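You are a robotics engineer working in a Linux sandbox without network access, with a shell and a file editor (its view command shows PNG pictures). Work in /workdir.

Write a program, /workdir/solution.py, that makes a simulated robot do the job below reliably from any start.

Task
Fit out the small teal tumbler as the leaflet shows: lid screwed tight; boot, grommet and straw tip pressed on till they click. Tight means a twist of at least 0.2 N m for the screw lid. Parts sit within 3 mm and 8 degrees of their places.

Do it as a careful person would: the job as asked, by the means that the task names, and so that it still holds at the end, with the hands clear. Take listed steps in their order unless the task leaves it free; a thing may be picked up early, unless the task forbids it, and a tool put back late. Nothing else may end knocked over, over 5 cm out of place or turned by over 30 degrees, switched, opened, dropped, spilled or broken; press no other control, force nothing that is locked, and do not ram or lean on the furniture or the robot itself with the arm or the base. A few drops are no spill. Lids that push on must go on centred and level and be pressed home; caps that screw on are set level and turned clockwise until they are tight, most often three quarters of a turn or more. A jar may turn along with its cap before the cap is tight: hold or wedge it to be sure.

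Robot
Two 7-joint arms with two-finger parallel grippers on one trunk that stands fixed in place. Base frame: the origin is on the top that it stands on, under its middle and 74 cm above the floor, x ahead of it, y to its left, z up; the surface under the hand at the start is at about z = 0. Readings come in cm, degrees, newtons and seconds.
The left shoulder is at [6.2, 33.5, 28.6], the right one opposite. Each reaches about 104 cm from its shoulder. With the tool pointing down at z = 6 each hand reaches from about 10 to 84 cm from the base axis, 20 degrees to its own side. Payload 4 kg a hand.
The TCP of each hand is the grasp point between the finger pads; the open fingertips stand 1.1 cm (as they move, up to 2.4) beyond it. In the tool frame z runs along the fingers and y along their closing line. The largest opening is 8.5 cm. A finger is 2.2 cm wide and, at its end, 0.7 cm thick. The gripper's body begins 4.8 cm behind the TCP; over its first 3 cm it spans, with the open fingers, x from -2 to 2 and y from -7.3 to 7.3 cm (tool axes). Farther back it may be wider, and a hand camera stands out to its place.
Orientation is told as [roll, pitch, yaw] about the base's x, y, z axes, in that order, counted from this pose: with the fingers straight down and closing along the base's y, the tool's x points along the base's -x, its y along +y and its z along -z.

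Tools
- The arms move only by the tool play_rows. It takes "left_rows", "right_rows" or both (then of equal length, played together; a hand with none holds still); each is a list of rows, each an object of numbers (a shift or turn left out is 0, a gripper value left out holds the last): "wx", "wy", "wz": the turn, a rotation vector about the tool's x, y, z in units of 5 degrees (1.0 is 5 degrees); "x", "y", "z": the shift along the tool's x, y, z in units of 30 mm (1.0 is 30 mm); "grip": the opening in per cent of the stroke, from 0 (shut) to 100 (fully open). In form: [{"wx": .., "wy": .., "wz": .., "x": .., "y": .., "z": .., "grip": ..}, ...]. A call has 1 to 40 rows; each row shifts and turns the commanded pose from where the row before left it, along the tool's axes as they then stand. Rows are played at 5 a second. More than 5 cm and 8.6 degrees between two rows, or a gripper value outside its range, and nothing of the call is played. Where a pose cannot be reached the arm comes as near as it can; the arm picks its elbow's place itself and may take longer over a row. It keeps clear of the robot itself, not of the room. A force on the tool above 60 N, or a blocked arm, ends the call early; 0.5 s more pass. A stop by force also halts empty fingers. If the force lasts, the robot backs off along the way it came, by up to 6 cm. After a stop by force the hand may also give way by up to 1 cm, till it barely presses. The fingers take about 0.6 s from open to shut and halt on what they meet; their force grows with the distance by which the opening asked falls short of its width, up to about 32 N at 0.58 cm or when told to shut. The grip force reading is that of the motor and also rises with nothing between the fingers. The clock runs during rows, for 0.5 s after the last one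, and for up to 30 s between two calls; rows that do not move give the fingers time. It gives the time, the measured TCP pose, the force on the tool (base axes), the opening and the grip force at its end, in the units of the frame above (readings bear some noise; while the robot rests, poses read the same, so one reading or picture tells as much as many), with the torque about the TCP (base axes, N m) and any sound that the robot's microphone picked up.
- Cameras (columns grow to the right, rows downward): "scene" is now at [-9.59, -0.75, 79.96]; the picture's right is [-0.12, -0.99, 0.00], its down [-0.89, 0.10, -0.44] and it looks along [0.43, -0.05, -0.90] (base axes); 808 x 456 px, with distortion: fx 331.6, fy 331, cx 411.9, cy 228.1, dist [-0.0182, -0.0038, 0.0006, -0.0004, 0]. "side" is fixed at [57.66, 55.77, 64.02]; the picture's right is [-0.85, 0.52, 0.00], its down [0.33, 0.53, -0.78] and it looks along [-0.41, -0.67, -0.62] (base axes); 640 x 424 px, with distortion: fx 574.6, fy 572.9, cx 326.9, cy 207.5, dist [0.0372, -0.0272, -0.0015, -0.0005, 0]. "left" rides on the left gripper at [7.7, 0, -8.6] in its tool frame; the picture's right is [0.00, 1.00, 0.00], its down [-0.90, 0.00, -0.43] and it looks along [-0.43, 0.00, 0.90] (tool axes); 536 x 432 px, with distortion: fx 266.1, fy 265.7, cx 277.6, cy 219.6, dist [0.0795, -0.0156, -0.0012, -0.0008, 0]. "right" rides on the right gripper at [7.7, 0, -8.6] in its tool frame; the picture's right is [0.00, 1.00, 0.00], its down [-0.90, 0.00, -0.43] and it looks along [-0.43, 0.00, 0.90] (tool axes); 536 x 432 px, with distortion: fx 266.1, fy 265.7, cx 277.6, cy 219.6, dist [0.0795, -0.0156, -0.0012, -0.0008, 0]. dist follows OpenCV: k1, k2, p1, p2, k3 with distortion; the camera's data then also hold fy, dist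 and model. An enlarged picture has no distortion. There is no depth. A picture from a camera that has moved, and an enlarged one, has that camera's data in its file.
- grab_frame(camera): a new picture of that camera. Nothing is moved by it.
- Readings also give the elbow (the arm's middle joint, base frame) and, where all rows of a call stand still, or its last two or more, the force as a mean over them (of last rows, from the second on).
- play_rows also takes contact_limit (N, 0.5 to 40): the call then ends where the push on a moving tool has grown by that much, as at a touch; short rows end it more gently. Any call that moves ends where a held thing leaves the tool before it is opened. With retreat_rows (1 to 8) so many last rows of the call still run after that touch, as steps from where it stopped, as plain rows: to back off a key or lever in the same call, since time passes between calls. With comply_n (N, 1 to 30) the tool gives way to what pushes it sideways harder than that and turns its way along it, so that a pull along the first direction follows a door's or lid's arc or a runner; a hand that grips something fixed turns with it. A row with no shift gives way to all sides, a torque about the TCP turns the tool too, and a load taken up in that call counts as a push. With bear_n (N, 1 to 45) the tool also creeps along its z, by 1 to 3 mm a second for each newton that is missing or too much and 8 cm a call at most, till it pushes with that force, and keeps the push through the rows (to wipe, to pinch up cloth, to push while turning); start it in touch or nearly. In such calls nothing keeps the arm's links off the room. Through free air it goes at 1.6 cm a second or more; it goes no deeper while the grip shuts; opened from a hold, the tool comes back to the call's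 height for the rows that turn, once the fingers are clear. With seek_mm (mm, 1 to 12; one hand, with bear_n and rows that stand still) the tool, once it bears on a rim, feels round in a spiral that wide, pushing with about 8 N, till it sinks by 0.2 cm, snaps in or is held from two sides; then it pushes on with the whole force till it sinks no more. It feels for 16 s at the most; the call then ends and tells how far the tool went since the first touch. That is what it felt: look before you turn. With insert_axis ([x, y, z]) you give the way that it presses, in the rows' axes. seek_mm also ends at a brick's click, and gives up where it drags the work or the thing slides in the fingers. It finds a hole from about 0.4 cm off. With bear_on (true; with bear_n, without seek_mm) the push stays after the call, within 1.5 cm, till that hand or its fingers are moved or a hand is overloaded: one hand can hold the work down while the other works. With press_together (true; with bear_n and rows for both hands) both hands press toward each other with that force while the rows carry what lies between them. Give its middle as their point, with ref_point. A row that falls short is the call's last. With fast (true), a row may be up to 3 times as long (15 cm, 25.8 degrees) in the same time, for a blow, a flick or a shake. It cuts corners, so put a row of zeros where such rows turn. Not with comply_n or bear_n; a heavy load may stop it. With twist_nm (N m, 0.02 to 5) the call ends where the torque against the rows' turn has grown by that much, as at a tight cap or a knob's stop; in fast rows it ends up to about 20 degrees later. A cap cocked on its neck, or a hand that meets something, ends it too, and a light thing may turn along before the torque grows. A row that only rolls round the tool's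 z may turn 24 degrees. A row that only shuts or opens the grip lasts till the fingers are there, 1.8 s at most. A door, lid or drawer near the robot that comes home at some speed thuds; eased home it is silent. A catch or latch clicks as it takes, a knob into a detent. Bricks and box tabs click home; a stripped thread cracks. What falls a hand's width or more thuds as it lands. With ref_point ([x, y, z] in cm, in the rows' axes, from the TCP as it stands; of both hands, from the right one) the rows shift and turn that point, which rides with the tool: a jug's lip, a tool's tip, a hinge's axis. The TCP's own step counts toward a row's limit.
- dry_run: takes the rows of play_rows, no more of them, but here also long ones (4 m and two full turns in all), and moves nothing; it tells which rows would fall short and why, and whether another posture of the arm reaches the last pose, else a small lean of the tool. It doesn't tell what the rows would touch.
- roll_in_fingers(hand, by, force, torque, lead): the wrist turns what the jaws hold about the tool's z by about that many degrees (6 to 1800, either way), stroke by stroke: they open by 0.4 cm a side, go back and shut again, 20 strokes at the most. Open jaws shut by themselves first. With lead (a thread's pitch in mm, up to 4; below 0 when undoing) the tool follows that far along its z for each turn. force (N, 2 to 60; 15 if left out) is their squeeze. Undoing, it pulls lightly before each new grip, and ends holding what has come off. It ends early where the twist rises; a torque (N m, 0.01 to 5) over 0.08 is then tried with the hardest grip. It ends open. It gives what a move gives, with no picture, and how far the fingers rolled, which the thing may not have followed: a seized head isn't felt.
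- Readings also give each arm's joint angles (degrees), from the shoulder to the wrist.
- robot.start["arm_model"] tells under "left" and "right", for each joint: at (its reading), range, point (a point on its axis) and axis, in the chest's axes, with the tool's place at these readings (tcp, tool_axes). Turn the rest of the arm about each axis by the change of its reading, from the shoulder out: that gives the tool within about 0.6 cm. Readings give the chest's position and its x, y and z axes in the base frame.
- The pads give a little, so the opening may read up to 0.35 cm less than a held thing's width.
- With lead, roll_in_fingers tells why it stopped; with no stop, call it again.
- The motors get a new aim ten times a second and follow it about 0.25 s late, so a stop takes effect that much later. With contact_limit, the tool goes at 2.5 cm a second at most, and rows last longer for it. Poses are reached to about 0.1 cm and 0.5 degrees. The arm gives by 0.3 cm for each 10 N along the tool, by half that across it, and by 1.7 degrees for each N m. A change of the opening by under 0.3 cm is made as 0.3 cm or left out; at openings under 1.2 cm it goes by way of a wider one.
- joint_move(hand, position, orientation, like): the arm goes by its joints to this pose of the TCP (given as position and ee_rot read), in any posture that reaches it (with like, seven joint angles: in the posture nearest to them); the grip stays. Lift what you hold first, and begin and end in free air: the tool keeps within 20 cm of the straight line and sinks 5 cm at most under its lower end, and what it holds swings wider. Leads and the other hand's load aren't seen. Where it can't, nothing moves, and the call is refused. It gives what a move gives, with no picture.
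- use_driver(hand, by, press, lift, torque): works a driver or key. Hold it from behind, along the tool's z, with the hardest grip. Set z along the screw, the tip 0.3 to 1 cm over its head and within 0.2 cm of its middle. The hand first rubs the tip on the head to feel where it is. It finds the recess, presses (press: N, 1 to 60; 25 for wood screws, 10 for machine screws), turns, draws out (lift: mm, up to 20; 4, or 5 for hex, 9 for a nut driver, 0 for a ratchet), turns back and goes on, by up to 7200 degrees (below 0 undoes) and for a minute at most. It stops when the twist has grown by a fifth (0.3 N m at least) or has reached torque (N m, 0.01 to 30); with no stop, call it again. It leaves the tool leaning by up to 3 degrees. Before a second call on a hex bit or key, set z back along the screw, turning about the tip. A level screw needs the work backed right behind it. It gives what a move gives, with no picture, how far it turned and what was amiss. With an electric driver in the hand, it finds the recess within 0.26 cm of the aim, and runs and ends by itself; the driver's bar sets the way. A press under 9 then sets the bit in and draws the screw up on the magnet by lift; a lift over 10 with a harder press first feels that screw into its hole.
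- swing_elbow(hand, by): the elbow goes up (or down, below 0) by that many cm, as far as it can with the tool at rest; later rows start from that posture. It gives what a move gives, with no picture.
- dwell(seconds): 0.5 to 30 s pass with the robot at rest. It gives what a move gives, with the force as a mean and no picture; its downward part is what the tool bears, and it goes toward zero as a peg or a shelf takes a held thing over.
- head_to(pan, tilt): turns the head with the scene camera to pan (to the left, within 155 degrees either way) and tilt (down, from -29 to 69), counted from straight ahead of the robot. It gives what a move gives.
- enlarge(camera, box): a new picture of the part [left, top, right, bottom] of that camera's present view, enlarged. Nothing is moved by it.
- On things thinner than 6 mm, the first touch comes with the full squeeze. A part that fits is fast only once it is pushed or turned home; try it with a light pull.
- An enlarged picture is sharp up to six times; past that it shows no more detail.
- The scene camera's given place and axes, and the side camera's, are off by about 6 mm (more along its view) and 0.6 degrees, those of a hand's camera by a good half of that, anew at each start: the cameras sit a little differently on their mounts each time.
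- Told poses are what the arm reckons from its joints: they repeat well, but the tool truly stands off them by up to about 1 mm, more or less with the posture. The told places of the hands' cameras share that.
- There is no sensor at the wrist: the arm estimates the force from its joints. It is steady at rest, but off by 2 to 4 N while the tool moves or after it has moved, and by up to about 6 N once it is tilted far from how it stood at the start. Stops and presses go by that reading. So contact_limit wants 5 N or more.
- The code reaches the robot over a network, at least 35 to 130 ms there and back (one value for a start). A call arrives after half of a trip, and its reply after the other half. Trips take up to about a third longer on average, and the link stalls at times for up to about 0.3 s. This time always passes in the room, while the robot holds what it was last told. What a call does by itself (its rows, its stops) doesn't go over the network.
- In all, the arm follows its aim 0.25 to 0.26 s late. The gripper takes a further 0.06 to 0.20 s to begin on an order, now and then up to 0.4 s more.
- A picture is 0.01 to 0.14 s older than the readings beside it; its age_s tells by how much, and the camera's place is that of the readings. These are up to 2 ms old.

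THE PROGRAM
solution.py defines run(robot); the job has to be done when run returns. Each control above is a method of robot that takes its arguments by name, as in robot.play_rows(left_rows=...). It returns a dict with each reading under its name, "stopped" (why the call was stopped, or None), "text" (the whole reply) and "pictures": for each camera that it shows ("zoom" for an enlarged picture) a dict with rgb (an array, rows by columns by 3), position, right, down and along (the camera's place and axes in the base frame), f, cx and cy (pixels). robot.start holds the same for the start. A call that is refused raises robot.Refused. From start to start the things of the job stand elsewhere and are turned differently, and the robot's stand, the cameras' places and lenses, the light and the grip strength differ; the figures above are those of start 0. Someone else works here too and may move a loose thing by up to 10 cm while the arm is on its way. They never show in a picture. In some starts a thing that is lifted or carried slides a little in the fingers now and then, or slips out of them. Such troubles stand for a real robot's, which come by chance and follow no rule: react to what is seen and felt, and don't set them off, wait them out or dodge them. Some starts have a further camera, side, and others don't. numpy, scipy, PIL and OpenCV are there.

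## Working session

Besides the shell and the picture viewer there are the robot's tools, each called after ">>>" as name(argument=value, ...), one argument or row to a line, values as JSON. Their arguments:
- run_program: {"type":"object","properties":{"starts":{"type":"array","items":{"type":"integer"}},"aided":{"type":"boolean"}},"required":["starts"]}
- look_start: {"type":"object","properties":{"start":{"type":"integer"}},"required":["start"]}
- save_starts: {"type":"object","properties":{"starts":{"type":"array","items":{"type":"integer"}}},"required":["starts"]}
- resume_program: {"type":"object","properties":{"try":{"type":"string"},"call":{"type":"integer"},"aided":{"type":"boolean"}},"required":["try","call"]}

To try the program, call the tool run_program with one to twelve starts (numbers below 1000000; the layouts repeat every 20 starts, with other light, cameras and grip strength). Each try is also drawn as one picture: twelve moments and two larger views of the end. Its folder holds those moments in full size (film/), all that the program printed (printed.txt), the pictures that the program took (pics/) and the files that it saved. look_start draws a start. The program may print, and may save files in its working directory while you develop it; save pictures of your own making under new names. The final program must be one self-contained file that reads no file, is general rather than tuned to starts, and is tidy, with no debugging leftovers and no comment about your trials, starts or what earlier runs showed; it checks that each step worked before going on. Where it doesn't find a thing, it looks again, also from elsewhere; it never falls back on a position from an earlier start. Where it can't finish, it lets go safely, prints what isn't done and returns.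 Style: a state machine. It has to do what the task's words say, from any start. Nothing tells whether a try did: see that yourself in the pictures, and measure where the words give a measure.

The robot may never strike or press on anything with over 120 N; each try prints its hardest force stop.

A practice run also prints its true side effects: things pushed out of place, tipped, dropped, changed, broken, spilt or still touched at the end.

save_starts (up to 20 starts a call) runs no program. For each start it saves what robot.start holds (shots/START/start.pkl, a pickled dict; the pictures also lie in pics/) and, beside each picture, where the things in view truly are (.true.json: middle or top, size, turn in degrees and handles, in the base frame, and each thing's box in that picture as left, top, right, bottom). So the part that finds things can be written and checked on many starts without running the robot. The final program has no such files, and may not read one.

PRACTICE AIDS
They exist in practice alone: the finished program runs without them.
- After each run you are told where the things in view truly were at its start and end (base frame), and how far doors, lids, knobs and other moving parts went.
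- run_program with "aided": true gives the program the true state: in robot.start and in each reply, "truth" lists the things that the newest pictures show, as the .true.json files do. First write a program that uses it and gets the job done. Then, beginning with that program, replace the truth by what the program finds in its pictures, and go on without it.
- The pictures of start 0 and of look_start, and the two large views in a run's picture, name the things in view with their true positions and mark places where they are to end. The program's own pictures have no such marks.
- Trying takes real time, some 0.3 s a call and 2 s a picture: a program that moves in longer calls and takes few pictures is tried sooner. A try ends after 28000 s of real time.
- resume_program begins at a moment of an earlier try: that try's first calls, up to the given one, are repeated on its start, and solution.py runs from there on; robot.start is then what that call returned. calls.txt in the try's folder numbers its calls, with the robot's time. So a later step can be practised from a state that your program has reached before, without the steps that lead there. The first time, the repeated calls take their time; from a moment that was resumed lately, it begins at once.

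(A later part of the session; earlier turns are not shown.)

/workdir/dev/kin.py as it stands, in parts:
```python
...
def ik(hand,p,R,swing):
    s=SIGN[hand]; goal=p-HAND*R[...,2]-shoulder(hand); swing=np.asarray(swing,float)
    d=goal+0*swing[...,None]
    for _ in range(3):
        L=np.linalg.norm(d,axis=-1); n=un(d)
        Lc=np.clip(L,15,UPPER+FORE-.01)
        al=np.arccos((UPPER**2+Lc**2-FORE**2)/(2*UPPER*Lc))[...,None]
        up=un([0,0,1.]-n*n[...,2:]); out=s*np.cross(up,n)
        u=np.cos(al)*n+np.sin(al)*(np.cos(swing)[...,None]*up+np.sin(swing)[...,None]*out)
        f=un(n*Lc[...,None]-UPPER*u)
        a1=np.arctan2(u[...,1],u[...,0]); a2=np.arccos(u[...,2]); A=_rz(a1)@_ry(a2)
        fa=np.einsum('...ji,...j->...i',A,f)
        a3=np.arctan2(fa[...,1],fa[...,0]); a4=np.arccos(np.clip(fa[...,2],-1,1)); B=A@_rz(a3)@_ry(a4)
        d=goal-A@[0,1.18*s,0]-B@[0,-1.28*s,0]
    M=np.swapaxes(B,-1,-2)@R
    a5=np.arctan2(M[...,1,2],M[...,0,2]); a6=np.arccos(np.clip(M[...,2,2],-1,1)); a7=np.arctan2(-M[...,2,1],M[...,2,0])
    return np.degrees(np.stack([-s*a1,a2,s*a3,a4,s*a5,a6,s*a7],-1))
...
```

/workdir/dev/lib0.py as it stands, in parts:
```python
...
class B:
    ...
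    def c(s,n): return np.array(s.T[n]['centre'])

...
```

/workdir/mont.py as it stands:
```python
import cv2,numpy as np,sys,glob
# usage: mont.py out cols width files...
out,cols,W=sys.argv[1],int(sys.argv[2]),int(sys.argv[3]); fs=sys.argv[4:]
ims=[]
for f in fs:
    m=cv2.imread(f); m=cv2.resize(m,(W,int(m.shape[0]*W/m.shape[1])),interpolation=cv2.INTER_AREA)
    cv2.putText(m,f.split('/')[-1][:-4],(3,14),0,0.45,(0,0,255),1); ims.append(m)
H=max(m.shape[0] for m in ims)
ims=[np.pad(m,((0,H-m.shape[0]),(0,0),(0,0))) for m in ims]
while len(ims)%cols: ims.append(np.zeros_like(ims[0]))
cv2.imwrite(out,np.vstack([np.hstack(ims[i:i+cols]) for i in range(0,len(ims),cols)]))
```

View /workdir/w/m.png

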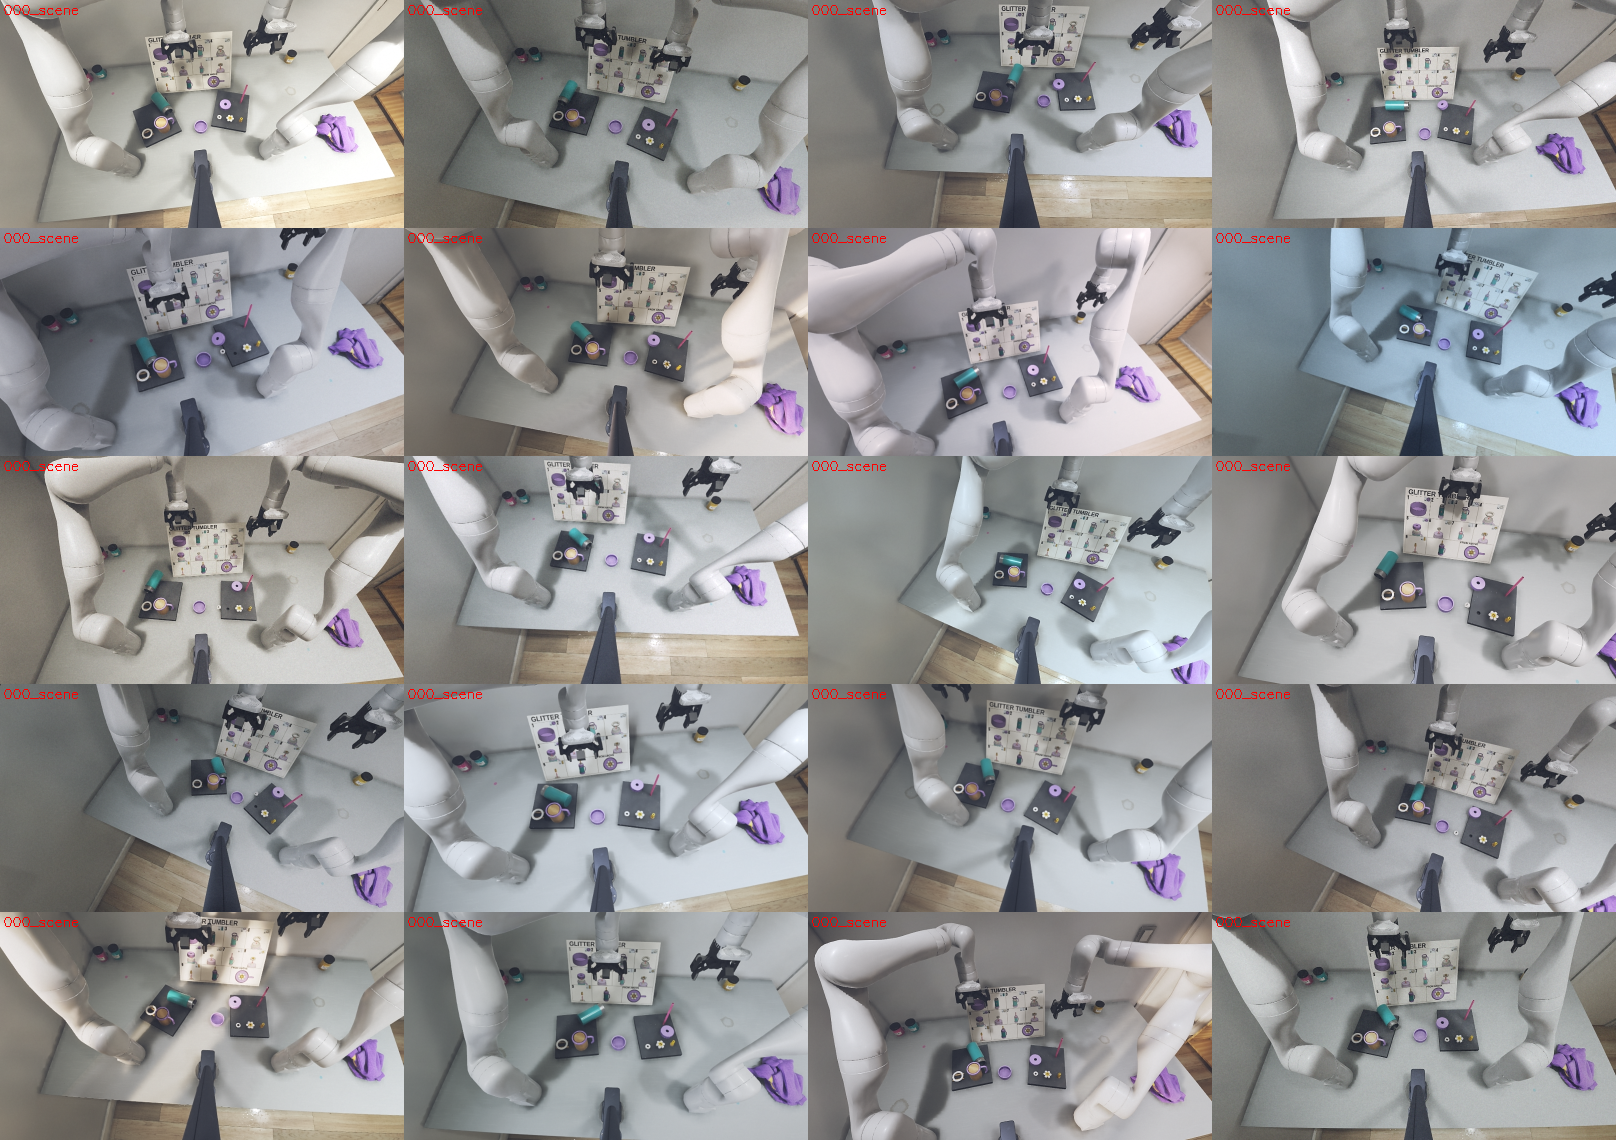

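```bash
mkdir -p /workdir/src && cd /workdir/src && cat > 10_geometry.py <<'E'
# --------------------------------------------------------------------------- geometry
# A pose is a 4 x 4 matrix, or a stack of them. Lengths are in cm, angles in degrees.

UP = np.array([0., 0., 1.])
HANG = np.diag([-1., 1., -1., 1.])      # the tool, fingers down, at roll = pitch = yaw = 0


def unit(v):
    v = np.asarray(v, float)
    return v / np.maximum(np.linalg.norm(v, axis=-1, keepdims=True), 1e-9)


def shift(x=0., y=0., z=0.):
    x, y, z = np.broadcast_arrays(x, y, z)
    pose = np.tile(np.eye(4), x.shape + (1, 1))
    pose[..., :3, 3] = np.stack([x, y, z], -1)
    return pose


def turn(axis, angle):
    """A turn about 'x', 'y' or 'z'."""
    angle = np.radians(angle)
    i, j = {'x': (1, 2), 'y': (2, 0), 'z': (0, 1)}[axis]
    pose = np.tile(np.eye(4), np.shape(angle) + (1, 1))
    pose[..., i, i] = pose[..., j, j] = np.cos(angle)
    pose[..., j, i] = np.sin(angle)
    pose[..., i, j] = -np.sin(angle)
    return pose


def nudge(step):
    """The pose made of a shift (step[:3]) and a rotation vector in radians (step[3:])."""
    pose = shift(*step[:3])
    pose[:3, :3] = Rotation.from_rotvec(step[3:]).as_matrix()
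    return pose


def frame(origin, z, x=(1., 0.01, 0.02)):
    """The pose at origin with this z axis, and its x axis as near to x as can be."""
    z = unit(z)
    y = unit(np.cross(z, x))
    pose = shift(*origin)
    pose[:3, :3] = np.column_stack([np.cross(y, z), y, z])
    return pose


def carry(pose, points):
    """Points (n x 3) given in the frame of each pose, in the outer frame."""
    return points @ np.swapaxes(pose[..., :3, :3], -1, -2) + pose[..., None, :3, 3]


def pairs(a, b):
    """Every product of a pose of the stack a with a pose of the stack b."""
    return (np.reshape(a, (-1, 1, 4, 4)) @ np.reshape(b, (1, -1, 4, 4))).reshape(-1, 4, 4)


def between(a, b):
    """The angle between two directions."""
    return np.degrees(np.arccos(np.clip(np.sum(unit(a) * unit(b), -1), -1, 1)))


def azimuth(v):
    return np.degrees(np.arctan2(v[..., 1], v[..., 0]))


def wrap(angle, period=360.):
    return (angle + period / 2) % period - period / 2


class Solid:
    """A box, or a cylinder about z, that the arms keep clear of."""

    def __init__(self, pose, half_size, cylinder=False):
        self.pose, self.half, self.cylinder = pose, np.array(half_size, float), cylinder

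    def distance(self, points):
        local = np.abs((points - self.pose[:3, 3]) @ self.pose[:3, :3])
        if self.cylinder:
            local = np.stack([np.hypot(local[..., 0], local[..., 1]), local[..., 2]], -1)
        over = local - self.half
        return np.linalg.norm(np.maximum(over, 0), axis=-1) + np.minimum(over.max(-1), 0)

    def moved(self, pose):
        return Solid(pose @ self.pose, self.half, self.cylinder)


def rod(radius, bottom, top, x=0., y=0.):
    return Solid(shift(x, y, (bottom + top) / 2), (radius, (top - bottom) / 2), cylinder=True)


E
cat > 20_kinematics.py <<'E'
# --------------------------------------------------------------------------- the arms' build

SIDES = {'left': 1., 'right': -1.}
UPPER_ARM, FOREARM, HAND = 42.08, 31.45, 30.95
JOINT_RANGE = np.array([175., 126., 175., 145., 175., 117., 175.])
JOINT_RESERVE = np.array([25., 15., 25., 8., 25., 12., 25.])
SWINGS = np.arange(-45., 76., 15.)      # of the elbow, outward about the shoulder-wrist line
STROKE = 8.5
PAD_WIDTH, PAD_LENGTH, PAD_THICKNESS = 2.2, 3.75, 0.7


def shoulder(side):
    return np.array([6., 33. * SIDES[side], 28.58])


def forward(side, joints):
    """Elbow, wrist and tool pose for joint angles."""
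    s, q = SIDES[side], np.moveaxis(joints, -1, 0)
    upper = shift(*shoulder(side)) @ turn('z', -s * q[0]) @ turn('y', q[1])
    upper = upper @ shift(0, 1.18 * s, UPPER_ARM)
    fore = upper @ turn('z', s * q[2]) @ turn('y', q[3]) @ shift(0, -1.28 * s, FOREARM)
    tool = fore @ turn('z', s * q[4]) @ turn('y', q[5]) @ turn('z', s * q[6] + 180)
    return upper[..., :3, 3], fore[..., :3, 3], tool @ shift(z=HAND)


def inverse(side, tool, swing):
    """Joint angles, elbow up, for tool poses and swings of the elbow."""
    s, swing = SIDES[side], np.radians(swing)[..., None]
    wrist = tool[..., :3, 3] - HAND * tool[..., :3, 2] - shoulder(side) + 0 * swing
    reach = wrist
    for _ in range(3):
        along = unit(reach)
        length = np.clip(np.linalg.norm(reach, axis=-1, keepdims=True),
                         15., UPPER_ARM + FOREARM - 0.01)
        lift = np.arccos((UPPER_ARM ** 2 + length ** 2 - FOREARM ** 2) / (2 * UPPER_ARM * length))
        up = unit(UP - along * along[..., 2:])
        across = np.cos(swing) * up + np.sin(swing) * s * np.cross(up, along)
        upper = np.cos(lift) * along + np.sin(lift) * across
        q1, q2 = azimuth(upper), between(upper, UP)
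        first = turn('z', q1) @ turn('y', q2)
        fore = np.einsum('...ji,...j->...i', first[..., :3, :3], along * length - UPPER_ARM * upper)
        q3, q4 = azimuth(fore), between(fore, UP)
        second = first @ turn('z', q3) @ turn('y', q4)
        reach = wrist - 1.18 * s * first[..., :3, 1] + 1.28 * s * second[..., :3, 1]
    rest = np.swapaxes(second[..., :3, :3], -1, -2) @ tool[..., :3, :3]
    q5, q6 = azimuth(rest[..., 2]), between(rest[..., 2], UP)
    q7 = np.degrees(np.arctan2(-rest[..., 2, 1], rest[..., 2, 0]))
    return np.stack([-s * q1, q2, s * q3, q4, s * q5, q6, s * q7], -1)


def strain(joints):
    """A cost that grows toward the joints' stops and the singular postures."""
    room = JOINT_RANGE - np.abs(joints)
    cost = np.sum(np.maximum(0, 1 - room / JOINT_RESERVE) ** 2, -1)
    for joint, least in ((1, 25.), (3, 45.), (5, 20.)):
        cost = cost + 2 * np.maximum(0, 1 - joints[..., joint] / least) ** 2
    return np.where((room.min(-1) < 2) | (joints[..., 3] < 15), np.inf, cost)


def fingertip(opening):
    """How far the fingertips stand beyond the TCP."""
    return 1.1 + 5.715 * (np.sqrt(1 - (opening / 11.43 - 0.1) ** 2) - 0.766)


def hand_balls(opening):
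    """Balls (x, y, z, radius in the tool frame) that cover the gripper and the wrist."""
    h, e = opening / 2, fingertip(opening)
    finger = [(x, h + 0.35, e - 0.35, 0.36) for x in (-0.75, 0., 0.75)]
    finger += [(x, h + 0.7, e - back, 0.7) for x in (-0.45, 0.45) for back in (1.2, 2.2, 3.2)]
    for x in (-0.7, 0.7):
        finger += [(x, h + 0.6, e - 5., 1.2), (x, h + 2., e - 4.9, 1.2), (x, 5.9, -7.6, 1.3),
                   (x, h / 2 + 3.9, e / 2 - 6.2, 1.2), (x, 2.3, -7.5, 2.2)]
    body = [(0, 0, -11.5, 4.), (0, 0, -15.5, 4.2), (0, 0, -20, 4.3), (0, 0, -25.5, 4.7),
            (0, 0, -HAND, 5.), (8.3, 0, -11.2, 2.2), (5.3, 0, -13, 1.2), (-4.4, 0, -11.4, 2.4)]
    body += [(6.6, y, -17, 2.3) for y in (-3, 0, 3)]
    return np.array(finger + [(x, -y, z, r) for x, y, z, r in finger] + body)


def link_balls(side, joints):
    """Balls (base frame) that cover the upper arm and the forearm."""
    elbow, wrist, _ = forward(side, joints)
    centres = [shoulder(side) + (elbow - shoulder(side)) * t for t in (0.2, 0.4, 0.6, 0.8, 1.)]
    centres += [elbow + (wrist - elbow) * t for t in (0.2, 0.4, 0.6, 0.8)]
    centres = np.stack(centres, -2)
    return np.concatenate([centres, np.full(centres.shape[:-1] + (1,), 5.3)], -1)


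def place_balls(pose, balls):
    centres = carry(pose, balls[:, :3])
    return np.concatenate([centres, np.broadcast_to(balls[:, 3:], centres.shape[:-1] + (1,))], -1)


def gap_to_solids(balls, solids):
    gap = balls[..., 2]
    for solid in solids:
        gap = np.minimum(gap, solid.distance(balls[..., :3]))
    return np.min(gap - balls[..., 3], -1)


def gap_to_balls(balls, others):
    a, b = balls[..., :3], others[..., :3]
    square = (np.sum(a * a, -1)[..., :, None] + np.sum(b * b, -1)[..., None, :]
              - 2 * a @ np.swapaxes(b, -1, -2))
    gap = np.sqrt(np.maximum(square, 0)) - balls[..., :, None, 3] - others[..., None, :, 3]
    return gap.min((-1, -2))


E
cat > 00_head.py <<'E'
"""Fits out the teal tumbler as its leaflet shows."""
import warnings

import cv2
import numpy as np
from numpy.linalg import inv
from scipy.spatial.transform import Rotation

E
cd /workdir; cat src/00_head.py src/10_geometry.py src/20_kinematics.py > w/k.py; cat >> w/k.py <<'E'
if __name__=='__main__':
    import time
    print(forward('left',np.array([23.3, 28.6, -19.7, 80.0, 9.6, 73.0, 136.1]))[2].round(2))
    T=forward('right',np.array([41.7, 23.0, -28.7, 117.7, 16.1, 42.8, -134.9]))[2]; print(T.round(2))
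    q=inverse('right',T,SWINGS); print(q.round(1)); print(np.abs(forward('right',q)[2]-T).max())
    # holder search, start 0
    C=np.array([21.6,-1.2]); cb=shift(27.6,21.1,0)@turn('z',-69); lb=shift(29.5,-18.6,0)@turn('z',-108)
    sol=[Solid(cb@shift(z=.9),(9.5,11,.9)),Solid(lb@shift(z=.9),(9,11,.9)),rod(2.9,0,9.1,2.25,-6).moved(cb),rod(.4,0,18,4.5,5).moved(lb),rod(3.2,0,2.6,*C),rod(3.1,11.1,13.8,*C),
         Solid(shift(44.3,0,0)@turn('y',32)@shift(5,0,16),(5,30,16)),Solid(shift(*C,8.4)@turn('z',-27)@shift(4.5),(1.6,.5,3.3))]
    out=[]
    for z in (6,7,8):
      for tilt in (50,60,70,80,90):
        for az in range(-180,180,15):
          for roll in (0,180):
            T=shift(*C,z)@turn('z',az)@turn('y',tilt)@turn('z',roll)@HANG
            g=gap_to_solids(place_balls(T,hand_balls(8.5)),sol)
            if g<0.3: continue
            other=np.concatenate([place_balls(shift(*C,14.3)@turn('z',az+a)@HANG,hand_balls(7.)) for a in(150,180,210)])
            go=gap_to_balls(place_balls(T,hand_balls(5.7)),other)
            other2=np.concatenate([place_balls(shift(*C,14.3)@turn('z',az+a)@HANG,hand_balls(7.)) for a in(-30,0,30)])
            go2=gap_to_balls(place_balls(T,hand_balls(5.7)),other2)
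            for side in SIDES:
                q=inverse(side,T,SWINGS); c=strain(q)+np.where(gap_to_solids(link_balls(side,q),sol)<2,np.inf,0)
                if c.min()<2 and max(go,go2)>0.5: out.append((side,z,tilt,az,roll,round(g,1),round(go,1),round(go2,1),round(c.min(),2)))
    for o in out: print(o)
E
python w/k.py | sed 's/np.float64//g' | awk 'NR<20 || /, 7, /'
```

```text
[[-1.000e+00 -1.000e-02 -0.000e+00  4.591e+01]
 [-1.000e-02  1.000e+00 -0.000e+00  4.350e+00]
 [ 0.000e+00 -0.000e+00 -1.000e+00  2.562e+01]
 [ 0.000e+00  0.000e+00  0.000e+00  1.000e+00]]
[[ 0.58 -0.81  0.   21.58]
 [-0.81 -0.58  0.   -1.24]
 [-0.   -0.   -1.   13.6 ]
 [ 0.    0.    0.    1.  ]]
[[ 115.6   40.2   79.1  120.1  -46.7   60.6  -66.8]
 [ 108.8   30.3   63.1  119.9  -35.5   50.8  -79.7]
 [  92.5   22.5   37.7  119.5  -19.7   43.9  -97.1]
 [  63.7   20.     0.   118.5    0.    41.3 -118.3]
 [  37.1   24.4  -35.1  117.6   20.2   43.7 -139.1]
 [  22.5   32.7  -58.3  117.1   36.8   50.3 -156.2]
 [  16.1   42.8  -73.9  117.    49.2   59.9 -169.2]
 [  14.2   53.5  -85.9  116.9   58.    71.2 -178.9]
 [  15.    64.2  -96.2  116.9   64.5   83.6  173.5]]
0.0013011428142417625
('left', 6, 50, -180, 180, (0.5), (0.7), (0.7), (0.0))
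('left', 7, 60, -180, 180, (1.3), (1.4), (1.4), (0.0))
('right', 7, 60, -180, 180, (1.3), (1.4), (1.4), (0.0))
('left', 7, 60, -165, 180, (1.3), (1.4), (1.4), (0.0))
('right', 7, 60, -165, 180, (1.3), (1.4), (1.4), (0.01))
('left', 7, 60, -150, 180, (0.8), (1.4), (1.4), (0.0))
('right', 7, 60, 120, 180, (1.3), (1.4), (1.4), (0.0))
('right', 7, 60, 135, 180, (1.3), (1.4), (1.4), (0.0))
('right', 7, 60, 150, 180, (1.3), (1.4), (1.4), (0.0))
('left', 7, 60, 165, 180, (1.3), (1.4), (1.4), (0.0))
('right', 7, 60, 165, 180, (1.3), (1.4), (1.4), (0.0))
('left', 7, 70, -180, 0, (2.0), (2.5), (2.5), (0.0))
('right', 7, 70, -180, 0, (2.0), (2.5), (2.5), (0.0))
('left', 7, 70, -180, 180, (0.8), (2.6), (2.6), (0.0))
('right', 7, 70, -180, 180, (0.8), (2.6), (2.6), (0.0))
('left', 7, 70, -165, 0, (1.9), (2.5), (2.5), (0.0))
('right', 7, 70, -165, 0, (1.9), (2.5), (2.5), (0.09))
('left', 7, 70, -165, 180, (0.8), (2.6), (2.6), (0.0))
('right', 7, 70, -165, 180, (0.8), (2.6), (2.6), (0.0))
('left', 7, 70, -150, 0, (0.8), (2.5), (2.5), (0.0))
('left', 7, 70, -150, 180, (0.8), (2.6), (2.6), (0.0))
('right', 7, 70, 105, 0, (0.5), (2.5), (2.5), (0.0))
('right', 7, 70, 120, 0, (2.0), (2.5), (2.5), (0.0))
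('right', 7, 70, 120, 180, (0.8), (2.6), (2.6), (0.0))
('right', 7, 70, 135, 0, (2.0), (2.5), (2.5), (0.0))
('right', 7, 70, 135, 180, (0.8), (2.6), (2.6), (0.0))
('right', 7, 70, 150, 0, (2.0), (2.5), (2.5), (0.0))
('right', 7, 70, 150, 180, (0.8), (2.6), (2.6), (0.0))
('left', 7, 70, 165, 0, (2.0), (2.5), (2.5), (0.28))
('right', 7, 70, 165, 0, (2.0), (2.5), (2.5), (0.0))
('left', 7, 70, 165, 180, (0.8), (2.6), (2.6), (0.0))
('right', 7, 70, 165, 180, (0.8), (2.6), (2.6), (0.0))
('left', 7, 80, -180, 0, (2.2), (3.3), (3.3), (0.02))
('right', 7, 80, -180, 0, (2.2), (3.3), (3.3), (0.06))
('left', 7, 80, -165, 0, (2.0), (3.3), (3.3), (0.0))
('right', 7, 80, -165, 0, (2.0), (3.3), (3.3), (0.01))
('left', 7, 80, -150, 0, (0.9), (3.3), (3.3), (0.0))
('right', 7, 80, -150, 0, (0.9), (3.3), (3.3), (0.46))
('right', 7, 80, 120, 0, (2.2), (3.3), (3.3), (0.0))
('right', 7, 80, 135, 0, (2.2), (3.3), (3.3), (0.0))
('left', 7, 80, 150, 0, (2.2), (3.3), (3.3), (0.09))
('right', 7, 80, 150, 0, (2.2), (3.3), (3.3), (0.0))
('left', 7, 80, 165, 0, (2.2), (3.3), (3.3), (0.11))
('right', 7, 80, 165, 0, (2.2), (3.3), (3.3), (0.0))
```

```bash
cd /workdir; python mont.py w/m.png 2 800 shots/0/pics/000_side.png shots/3/pics/000_side.png shots/7/pics/000_side.png shots/1/pics/000_side.png; cat shots/0/pics/000_side.json | head -c 600
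```

```text
{"position": [57.66, 55.77, 64.02], "right": [-0.8532, 0.5216, 0.0], "down": [0.3253, 0.5321, -0.7817], "along": [-0.4077, -0.6669, -0.6237], "f": 574.6, "cx": 326.9, "cy": 207.5, "fy": 572.9, "dist": [0.0372, -0.0272, -0.0015, -0.0005, 0], "model": "radial", "age_s": 0.023}
```

View /workdir/w/m.png

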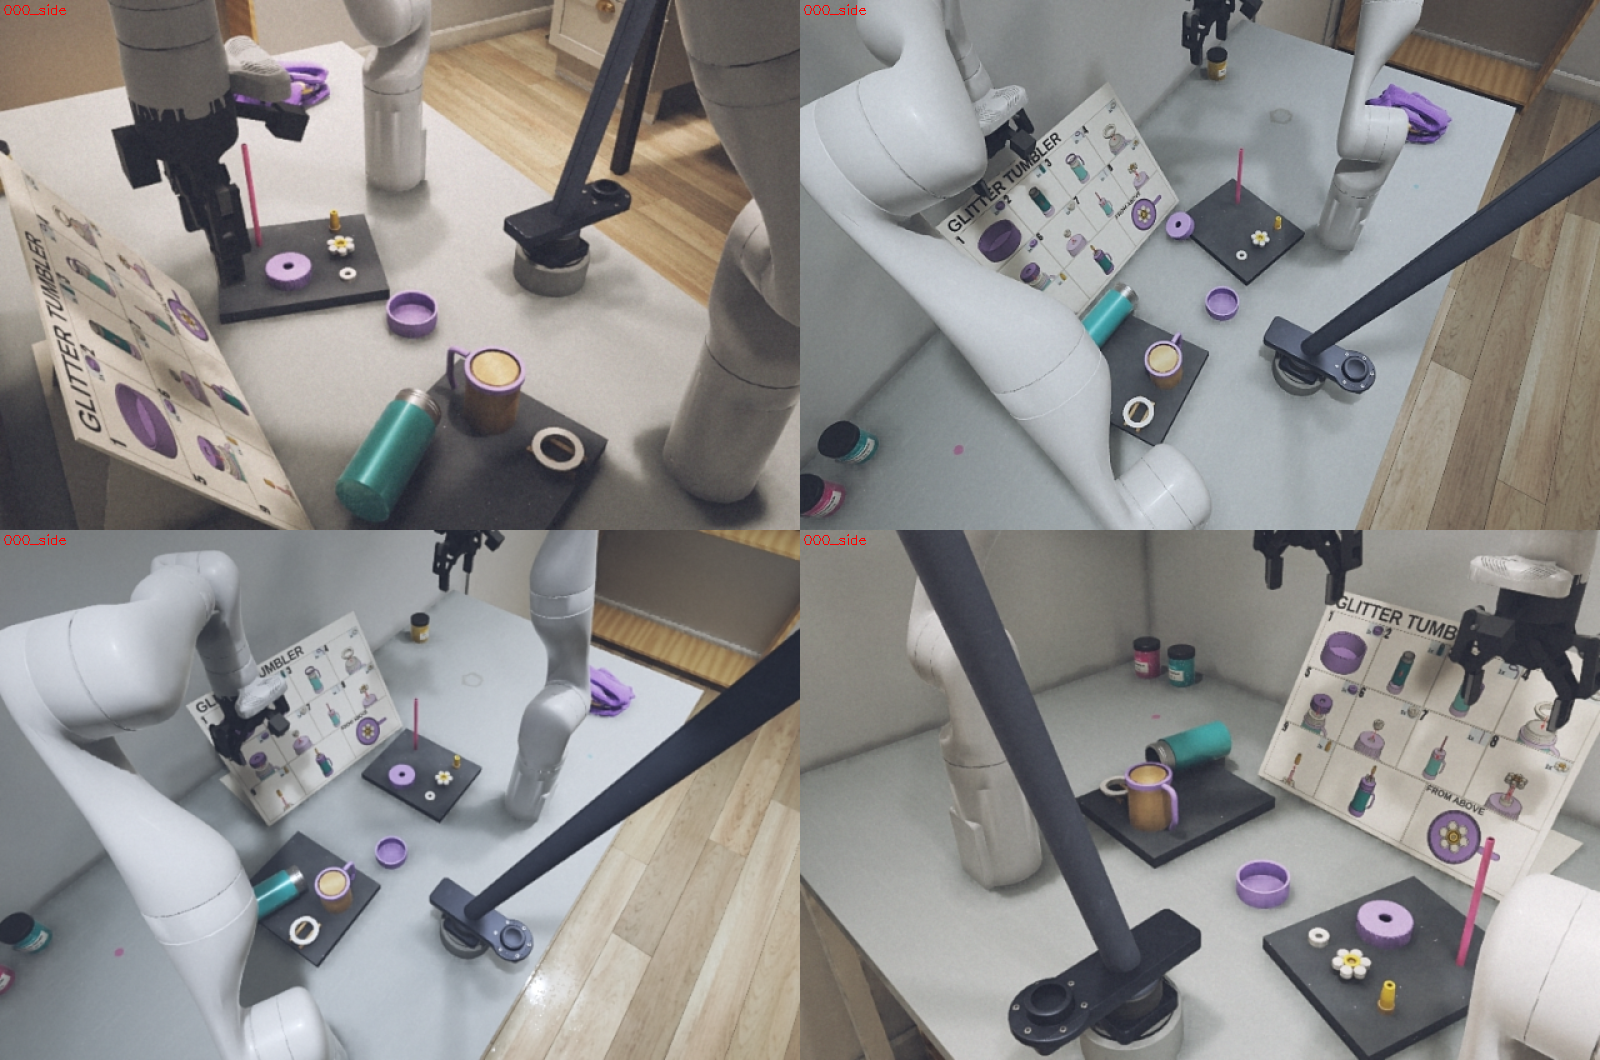

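```bash
cd /workdir; cat > w/truthlib.py <<'E'
import json,glob,numpy as np
def truth(k):
    T={}
    for f in glob.glob(f'/workdir/shots/{k}/pics/*.true.json'):
        d=json.load(open(f))
        for t in (d['things'] if isinstance(d,dict) else d): T[t['name']]=t
    return T
E
cat src/00_head.py src/10_geometry.py src/20_kinematics.py > w/k.py; cat >> w/k.py <<'E'
from truthlib import truth
for k in range(20):
    Tr=truth(k); P=lambda n: shift(*Tr[n]['centre'][:2],0)@turn('z',Tr[n]['yaw'])
    C=Tr['silicone boot']['centre'][:2]; cb=P('cup parts board'); lb=P('lid parts board')
    x0=max(carry(b,np.array([[i*9.5,j*11,0] for i in(-1,1) for j in(-1,1)]))[:,0].max() for b in(cb,lb))+2
    sol=[Solid(cb@shift(z=.9),(9.5,11,.9)),Solid(lb@shift(z=.9),(9,11,.9)),rod(2.9,0,9.1,2.25,-6).moved(cb),rod(.4,0,18,4.5,5).moved(lb),rod(3.2,0,2.6,*C),rod(3.1,11.1,13.8,*C),
         rod(1.9,0,3.7,0,-6).moved(lb),rod(.7,0,5.2,5.5,-6).moved(lb),
         Solid(shift(x0,0,0)@turn('y',32)@shift(5,0,16),(5,40,16)),Solid(shift(-1,0,6),(9,3,6)),rod(5,0,6),Solid(shift(0,0,11)@turn('y',-11)@shift(z=36),(2.5,36),True),rod(6,0,35,6,33),rod(6,0,35,6,-33)]
    out={}
    for z in (5,6,7,8,8.5):
      for tilt in (45,50,55,60,70,80):
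        for az in range(-180,180,10):
          for roll in (0,180):
            T=shift(*C,z)@turn('z',az)@turn('y',tilt)@turn('z',roll)@HANG@shift(z=-.5)
            g=min(gap_to_solids(place_balls(T,hand_balls(7.8)),sol),gap_to_solids(place_balls(T@shift(z=-5),hand_balls(7.8)),sol))
            if g<0.4: continue
            other=np.concatenate([place_balls(shift(*C,14.3)@turn('z',az+a)@HANG,hand_balls(7.)) for a in(150,180,210)])
            go=gap_to_balls(place_balls(T,hand_balls(5.7)),other)
            for side in SIDES:
                q=inverse(side,T,SWINGS); c=strain(q)+strain(inverse(side,T@shift(z=-5),SWINGS))+np.where(gap_to_solids(link_balls(side,q)[:,1:],sol[:-2])<2,np.inf,0)
                if c.min()<2 and go>0.5 and (side=='left')==(0<az<150) and abs(az)<150: out.setdefault((side[0],az),[]).append((round(float(min(g,go)),1),z,tilt,roll))
    print(k,C,'  '.join(f'{s}{a}:{max(v)[0]}/{max(v)[2]}/{max(v)[3]}' for (s,a),v in sorted(out.items())))
E
cd w; time python k.py
```

```text
0 [21.5, -1.5] l10:1.6/60/180  l20:1.7/60/180  l30:1.7/60/180  l40:2.4/70/0  l50:1.8/70/0  l60:1.3/70/0  l70:0.6/55/180  r-70:0.8/50/180  r-60:0.9/55/180  r-50:1.3/55/180  r-40:2.2/70/0  r-30:1.6/60/180  r-20:1.7/60/180  r-10:1.6/60/180  r0:1.4/60/180
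1 [25.3, 5.5] l10:0.9/55/180  l20:1.3/55/180  l30:1.4/55/180  l40:1.6/60/180  l50:2.2/70/0  l60:2.2/70/0  l70:2.2/70/0  r-60:2.2/70/0  r-50:2.2/70/0  r-40:1.6/60/180  r-30:1.4/55/180  r-20:1.3/55/180  r-10:0.9/55/180  r0:0.9/55/180
2 [27.3, -13.5] l10:1.3/55/180  l20:1.4/55/180  l30:1.7/60/180  l40:1.7/60/180  l50:2.4/70/0  l60:2.4/70/0  l70:2.4/70/0  l80:1.8/70/0  l90:1.3/70/0  l100:0.9/50/180  l130:0.9/50/180  l140:1.2/60/0  r-90:1.7/70/0  r-80:1.9/70/0  r-40:1.6/60/180  r-30:1.6/60/180  r-20:1.4/55/180  r-10:1.3/55/180  r0:1.2/55/180
3 [18.8, -4.2] l10:1.4/55/180  l20:1.4/60/180  l30:1.7/60/180  l40:1.6/60/180  l50:1.6/60/180  l60:1.3/70/0  l70:0.5/50/180  r-60:0.9/50/180  r-50:2.2/70/0  r-40:1.6/60/180  r-30:1.7/60/180  r-20:1.4/60/180  r-10:1.4/55/180  r0:1.4/55/180
4 [24.0, -10.7] l10:1.2/55/180  l20:1.3/55/180  l30:1.5/60/180  l40:1.6/60/180  l50:1.9/70/0  l60:1.6/60/180  l70:1.3/70/0  r-90:1.0/80/0  r-80:1.7/80/0  r-70:0.9/50/180  r-60:0.9/50/180  r-50:1.5/70/0  r-40:1.6/60/180  r-30:1.5/60/180  r-20:1.3/55/180  r-10:1.2/55/180  r0:0.9/55/180
5 [23.6, -3.1] l10:0.9/55/180  l20:1.3/55/180  l30:1.4/55/180  l40:1.6/60/180  l50:2.2/70/0  l60:1.6/60/180  l70:1.3/70/0  r-70:0.4/50/180  r-50:2.2/70/0  r-40:1.6/60/180  r-30:1.4/55/180  r-20:1.3/55/180  r-10:0.9/55/180  r0:0.9/55/180
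6 [21.7, -7.6] l10:1.4/55/180  l20:1.4/55/180  l30:1.7/60/180  l40:1.7/60/180  l50:2.4/70/0  l60:2.0/70/0  l70:0.9/55/180  r-80:1.0/80/0  r-60:0.9/50/180  r-50:0.9/50/180  r-40:1.6/60/180  r-30:1.6/60/180  r-20:1.4/55/180  r-10:1.4/55/180  r0:1.4/55/180
7 [21.5, -4.1] l10:1.4/55/180  l20:1.4/55/180  l30:1.6/60/180  l40:1.4/60/180  l50:1.2/60/180  l60:0.8/60/180  r-80:1.8/80/0  r-70:1.3/55/180  r-60:1.3/55/180  r-50:1.6/60/180  r-40:1.7/70/180  r-30:1.7/60/180  r-20:1.4/55/180  r-10:1.4/55/180  r0:1.4/55/180
8 [22.8, 0.7] l10:1.2/55/180  l20:1.4/55/180  l30:1.6/60/180  l40:1.6/60/180  l50:2.2/70/0  l60:1.6/70/0  l70:1.4/70/0  r-70:1.2/55/180  r-60:1.6/60/180  r-50:2.4/70/0  r-40:1.7/60/180  r-30:1.6/60/180  r-20:1.4/55/180  r-10:1.2/55/180  r0:1.2/55/180
9 [26.7, -0.7] l10:1.2/55/180  l20:1.4/55/180  l30:1.6/60/180  l40:1.6/60/180  l50:2.2/70/0  l60:2.2/70/0  l70:1.8/70/0  r-90:1.1/80/0  r-80:1.3/55/180  r-70:1.3/55/180  r-60:1.6/60/180  r-50:2.4/70/0  r-40:1.7/60/180  r-30:1.6/60/180  r-20:1.4/55/180  r-10:1.2/55/180  r0:1.2/55/180
10 [26.8, -1.9] l10:1.3/55/180  l20:1.4/55/180  l30:1.7/60/180  l40:1.7/60/180  l50:2.4/70/0  l60:1.7/70/0  l70:1.2/70/0  r-90:1.0/80/0  r-80:1.3/55/180  r-70:1.2/55/180  r-60:1.6/60/180  r-50:2.2/70/0  r-40:1.7/60/180  r-30:1.7/60/180  r-20:1.4/55/180  r-10:1.3/55/180  r0:1.3/55/180
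11 [23.2, -6.4] l10:1.4/55/180  l20:1.5/60/180  l30:1.7/60/180  l40:1.6/60/180  l50:1.6/60/180  l60:1.1/55/180  r-70:1.2/55/180  r-60:1.6/60/180  r-50:2.2/70/0  r-40:1.7/70/180  r-30:1.7/60/180  r-20:1.5/60/180  r-10:1.4/55/180  r0:1.4/55/180
12 [24.6, -0.7] l10:1.4/55/180  l20:1.7/60/180  l30:1.6/60/180  l40:1.3/60/180  l50:1.3/60/180  l60:0.4/60/180  r-70:0.4/50/180  r-60:2.2/70/0  r-50:2.2/70/0  r-40:2.1/70/0  r-30:1.7/60/180  r-20:1.7/60/180  r-10:1.4/55/180  r0:1.4/55/180
13 [23.0, -0.5] l10:1.6/60/180  l20:1.7/60/180  l30:1.6/60/180  l40:1.8/70/0  l50:1.6/60/180  l60:1.1/70/0  r-70:1.2/55/180  r-60:1.7/70/0  r-50:2.2/70/0  r-40:2.2/70/0  r-30:1.7/60/180  r-20:1.7/60/180  r-10:1.6/60/180  r0:1.4/55/180
14 [17.1, 11.8] l10:1.3/55/180  l20:1.4/55/180  l30:1.7/60/180  l40:1.6/60/180  l50:1.6/60/180  l60:1.3/70/0  r-70:1.2/55/180  r-60:1.6/60/180  r-50:2.2/70/0  r-40:1.7/60/180  r-30:1.7/60/180  r-20:1.4/55/180  r-10:1.3/55/180  r0:1.3/55/180
15 [23.5, 1.7] l10:1.4/60/180  l20:1.7/60/180  l30:1.3/60/180  l40:1.2/55/180  l50:1.3/55/180  r-80:1.1/70/0  r-70:1.2/55/180  r-60:1.3/55/180  r-50:2.2/70/0  r-40:2.2/70/0  r-30:1.7/60/180  r-20:1.7/60/180  r-10:1.4/60/180  r0:1.4/55/180
16 [25.0, -3.6] l10:1.3/55/180  l20:1.4/55/180  l30:1.7/60/180  l40:1.6/60/180  l50:2.2/70/0  l60:2.2/70/0  l70:2.2/70/0  l80:2.2/70/0  r-50:1.7/70/0  r-40:1.6/60/180  r-30:1.6/60/180  r-20:1.3/55/180  r-10:1.3/55/180  r0:1.3/55/180
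17 [29.3, -2.1] l10:1.2/55/180  l20:1.3/55/180  l30:1.6/60/180  l40:1.6/60/180  l50:2.2/70/0  l60:1.6/60/180  l70:1.3/70/0  r-90:2.2/70/0  r-80:1.9/70/0  r-50:0.6/70/0  r-40:1.6/60/180  r-30:1.6/60/180  r-20:1.3/55/180  r-10:1.2/55/180  r0:0.9/55/180
18 [30.8, -1.5] l10:1.3/55/180  l20:1.4/55/180  l30:1.6/60/180  l40:1.2/55/180  l50:1.2/55/180  l60:1.2/55/180  r-90:1.5/60/180  r-80:1.2/55/180  r-70:1.4/60/180  r-60:2.4/70/0  r-50:2.4/70/0  r-40:1.7/60/180  r-30:1.6/60/180  r-20:1.4/55/180  r-10:1.3/55/180  r0:1.2/55/180
19 [25.6, -1.2] l10:0.9/50/180  l20:0.9/50/180  l30:1.3/55/180  l40:1.6/60/180  l50:1.6/60/180  l60:2.2/70/0  l70:2.2/70/0  l80:2.2/70/0  r-50:1.6/60/180  r-40:1.6/60/180  r-30:1.3/55/180  r-20:0.9/50/180  r-10:0.9/50/180  r0:0.8/50/180
real	1m6.623s
user	1m6.749s
sys	0m0.028s
```

```bash
cd /workdir; cat > src/50_arm.py <<'E'
# --------------------------------------------------------------------------- moving

class Trouble(Exception):
    """A step went wrong and has to be begun anew."""


class Link:
    """The robot, with its newest readings."""

    def __init__(self, robot):
        self.robot = robot
        self.readings = dict(robot.start)

    def call(self, control, **arguments):
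        try:
            reply = getattr(self.robot, control)(**arguments)
        except self.robot.Refused as refusal:
            raise Trouble(f'{control} was refused: {refusal}') from None
        self.readings.update(reply)
        return reply


class Arm:
    """One arm: its readings, what it carries, and the moves it can make."""

    def __init__(self, link, side, room):
        self.link, self.side, self.room = link, side, room
        self.other = None
        self.aim = self.pose            # the commanded pose
        self.part = None                # what the fingers hold ...
        self.hold = None                # ... and its pose in the tool frame

    def reading(self, name):
        return np.array(self.link.readings[f'{self.side}_{name}'])

    @property
    def pose(self):
        pose = shift(*self.reading('position'))
        pose[:3, :3] = Rotation.from_euler('xyz', self.reading('ee_rot'), degrees=True).as_matrix()
        return pose @ HANG

    @property
    def joints(self):
        return wrap(self.reading('joint angles'))

    @property
    def opening(self):
        return float(self.reading('opening'))

    # ---- planning

    def tool_balls(self, opening=None):
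        """The hand with its load, or the empty hand at the given opening."""
        if opening is not None:
            return hand_balls(opening)
        balls = hand_balls(self.opening)
        if self.part:
            balls = np.concatenate([balls, place_balls(self.hold, self.part.balls)])
        return balls

    def body_balls(self):
        return np.concatenate([place_balls(self.pose, self.tool_balls()),
                               link_balls(self.side, self.joints)])

    def link_gap(self, joints, solids):
        return gap_to_solids(link_balls(self.side, joints), solids + self.room.trunk(self.side))

    def postures(self, poses, solids):
        """For each run of tool poses (n x m x 4 x 4): the best joints at its first pose, and
        the cost of going through it with that swing of the elbow."""
        joints = inverse(self.side, poses[:, :, None], SWINGS)
        cost = strain(joints).max(1) + ((SWINGS - 20) / 60) ** 2
        cost[np.abs(np.diff(joints, axis=1)).max((1, 3), initial=0) > 100] = np.inf
        cost += np.maximum(0, 4 - self.link_gap(joints, solids).min(1)) ** 4 / 16
        best = np.argmin(cost, 1)
        rows = np.arange(len(poses))
        return joints[rows, 0, best], cost[rows, best]

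    def gaps(self, joints, solids):
        """How far the arm and its load keep from everything, in each posture."""
        tool = place_balls(forward(self.side, joints)[2], self.tool_balls())
        whole = np.concatenate([tool, link_balls(self.side, joints)], -2)
        return np.min([gap_to_solids(tool, solids + self.room.trunk()),
                       self.link_gap(joints, solids),
                       gap_to_balls(whole, self.other.body_balls()) - 1.], 0)

    def route(self, goal):
        """Postures that lead to the goal with room to spare."""
        solids, start = self.room.solids(), self.joints
        ends = self.gaps(np.array([start, goal]), solids)

        def clear(stops):
            way = np.concatenate([np.linspace(a, b, int(np.abs(b - a).max() / 3) + 2)
                                  for a, b in zip(stops, stops[1:])])
            tips = forward(self.side, way)[2][:, :3, 3]
            from_ends = np.linalg.norm(tips[:, None] - tips[[0, -1]], axis=-1)
            wanted = np.minimum(3., np.min(ends - 0.3 + 0.15 * from_ends, 1))
            return np.all(self.gaps(way, solids) >= wanted)

        def raised(joints, by):
            tool = shift(z=by) @ forward(self.side, joints)[2]
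            choice = inverse(self.side, tool, SWINGS)
            return choice[np.argmin(np.abs(choice - joints).sum(1) + strain(choice))]

        detours = [[]]
        for by in (6, 14, 24):
            a, b = raised(start, by), raised(goal, by)
            detours += [[a], [b], [a, b]]
        detours += [[a, self.rest_joints(), b], [self.rest_joints()]]
        chance = np.random.default_rng(1)
        detours += [[(start + goal) / 2 + chance.normal(0, 25, 7)] for _ in range(150)]
        for detour in detours:
            if all(np.isfinite(strain(q)) for q in detour) and clear([start] + detour + [goal]):
                return detour + [goal]
        raise Trouble(f'the {self.side} arm finds no free way')

    def rest_joints(self):
        tool = shift(36, 43 * SIDES[self.side], 38) @ turn('z', 180) @ HANG
        return inverse(self.side, tool, np.array(10.))

    # ---- acting

    def travel(self, joints, pose=None):
        """Goes by the joints to a posture in free air; pose is the tool's exact pose there."""
        stops = [self.joints] + self.route(joints)
        way = [a + (b - a) * t for a, b in zip(stops, stops[1:])
               for t in np.linspace(0, 1, int(np.abs(b - a).max() / 45) + 2)[1:]]
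        for index, posture in enumerate(way):
            last = index == len(way) - 1 and pose is not None
            self.aim = pose if last else forward(self.side, posture)[2]
            with warnings.catch_warnings():
                warnings.simplefilter('ignore')
                angles = Rotation.from_matrix((self.aim @ HANG)[:3, :3]).as_euler('xyz', degrees=True)
            reply = self.link.call('joint_move', hand=self.side, position=self.aim[:3, 3].tolist(),
                                   orientation=angles.tolist(), like=posture.tolist())
            if reply['stopped']:
                self.aim = self.pose
                raise Trouble(f'the {self.side} arm was stopped: {reply["stopped"]}')

    def rest(self):
        if np.abs(self.joints - self.rest_joints()).max() > 15:
            self.travel(self.rest_joints())

    def play(self, rows, **options):
        return self.link.call('play_rows', **{f'{self.side}_rows': rows}, **options)

    def glide(self, goal, step=2.5, angle=7., **options):
        """Moves the tool in a straight line. Returns the last reply."""
        change = inv(self.aim) @ goal
        twist = Rotation.from_matrix(change[:3, :3]).as_rotvec()
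        count = int(max(np.linalg.norm(change[:3, 3]) / step,
                        np.degrees(np.linalg.norm(twist)) / angle)) + 1
        rows = []
        for k in range(count):
            along = Rotation.from_rotvec(-twist * k / count).apply(change[:3, 3]) / count / 3
            values = np.concatenate([along, np.degrees(twist) / count / 5])
            rows.append(dict(zip(('x', 'y', 'z', 'wx', 'wy', 'wz'), values.tolist())))
        rows.append({'x': 0.})
        for first in range(0, len(rows), 40):
            reply = self.play(rows[first:first + 40], **options)
            if reply['stopped'] or 'out of reach' in reply['text']:
                self.aim = self.pose
                return reply
        self.aim = goal
        return reply

    def grip(self, opening):
        """Opens or shuts the fingers. Returns the opening that they come to."""
        self.play([{'grip': float(np.clip(opening / STROKE * 100, 0, 100))}])
        return self.opening


E
cat > dev/xroom.py <<'E'
import json
class XRoom:
    def __init__(s,link):
        s.link=link; s.T={}; s.extra=[]; s.upd(link.readings)
    def upd(s,r):
        for t in r.get('truth') or []: s.T[t['name']]=t
    def trunk(s,side=None):
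        return [Solid(shift(-1,0,6),(9,3,6)),rod(5,0,6),Solid(shift(0,0,11)@turn('y',-11)@shift(z=36),(2.5,36),True)]+[rod(6,0,35,6,33*v) for k,v in SIDES.items() if k!=side]
    def solids(s):
        cb=shift(27.6,21.1,0)@turn('z',-69); lb=shift(29.5,-18.6,0)@turn('z',-108)
        return [Solid(cb@shift(z=.9),(9.5,11,.9)),Solid(lb@shift(z=.9),(9,11,.9)),rod(2.9,0,9.1,2.25,-6).moved(cb),
          Solid(shift(44.3,0,0)@turn('y',32)@shift(5,0,16),(5,22,16)),Solid(shift(0,72,50),(100,10,50)),Solid(shift(72,0,50),(10,100,50))]+s.extra
def setup(robot):
    link=Link(robot); room=XRoom(link); L,R=Arm(link,'left',room),Arm(link,'right',room); L.other,R.other=R,L
    orig=link.call
    def call(control,**kw):
        r=orig(control,**kw); room.upd(r)
        h=kw.get('hand') or ('left' if 'left_rows' in kw else 'right' if 'right_rows' in kw else None)
        if h and (control!='joint_move' or r['stopped']):
            t=r; o={k:v for k,v in kw.items() if 'rows' not in k and k!='hand'}
            print(f"{control[:4]} {h[0]} t={t['time']} p={t[h+'_position']} r={t[h+'_ee_rot']} F={t[h+'_force']} M={t[h+'_moment']} w={t[h+'_opening']} g={t[h+'_grasp_force']} {o or ''} {t['stopped'] or ''}")
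            ex=[l for l in t['text'].split('\n') if l and not l.startswith(('time','left_','right_','chest','head pan','left joints','right joints','stopped'))]
            if ex: print('    >>',ex)
        return r
    link.call=call
    return link,room,L,R
def goto(arm,*poses):
    q,c=arm.postures(np.array([poses]),arm.room.solids()); print('goto',arm.side,q[0].round(),c.round(2)); arm.travel(q[0],poses[0])
def tr(room,*names):
    for n,t in room.T.items():
        if any(k in n for k in names): print('    truth',n,t['centre'],'yaw',t['yaw'],'tilt',t['tilt'],t['foot_top_z'])
def zoom(arm,P,size):
    al=unit([-.429,0,.903]); dn=np.array([-al[2],0,al[0]]); d=(inv(arm.pose)@np.r_[P,1])[:3]-[7.7,0,-8.6]; z=d@al
    u=277.6+266*d[1]/z; v=219.6+266*(d@dn)/z; hw=266*size/2/z
    return arm.link.call('enlarge',camera=arm.side,box=[int(max(0,u-hw*1.24)),int(max(0,v-hw)),int(min(535,u+hw*1.24)),int(min(431,v+hw))])
E
cat > dev/e8.py <<'E'
def run(robot):
    link,room,L,R=setup(robot); C=np.array([21.6,-1.2]); room.extra=[rod(.4,0,18,32.9,-24.4)]
    def spin(deg,rate=6,**kw):
        n=int(np.ceil(abs(deg)/rate)); r=R.play([{'wz':deg/n/5}]*n+[{'x':0.}]*2,**kw); R.aim=R.pose; return r
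    def look(): link.call('grab_frame',camera='right'); tr(room,'screw','small','handle','boot')
    R.grip(7.4); R.aim=R.pose; R.glide(shift(z=.8)@R.aim); spin(-220,20); R.grip(0); spin(120); look()
    R.grip(7.4); R.aim=R.pose; spin(-40,20)
    H=shift(*C,7)@turn('z',40)@turn('y',70)@HANG@shift(z=-.5)
    room.extra+=[rod(3.2,0,13.8,*C)]
    goto(L,H@shift(z=-7),H); L.grip(7.8); L.glide(H,contact_limit=8); L.grip(0); R.grip(0); look()
    link.call('grab_frame',camera='side')
    for tw in (0.3,0.45,0.6):
        spin(40,2,twist_nm=tw); look(); print(L.reading('moment'),L.reading('force'))
    link.call('dwell',seconds=1); print(R.reading('moment'),L.reading('moment'))
    R.grip(7.4); print(R.reading('moment'),L.reading('moment')); L.grip(7.8); look()
    L.glide(H@shift(z=-7)); R.aim=R.pose; R.glide(shift(z=8)@R.aim); L.rest(); look()
E
cat src/00_head.py src/10_geometry.py src/20_kinematics.py src/50_arm.py dev/xroom.py dev/e8.py > solution.py
```

```text
(no output)
```

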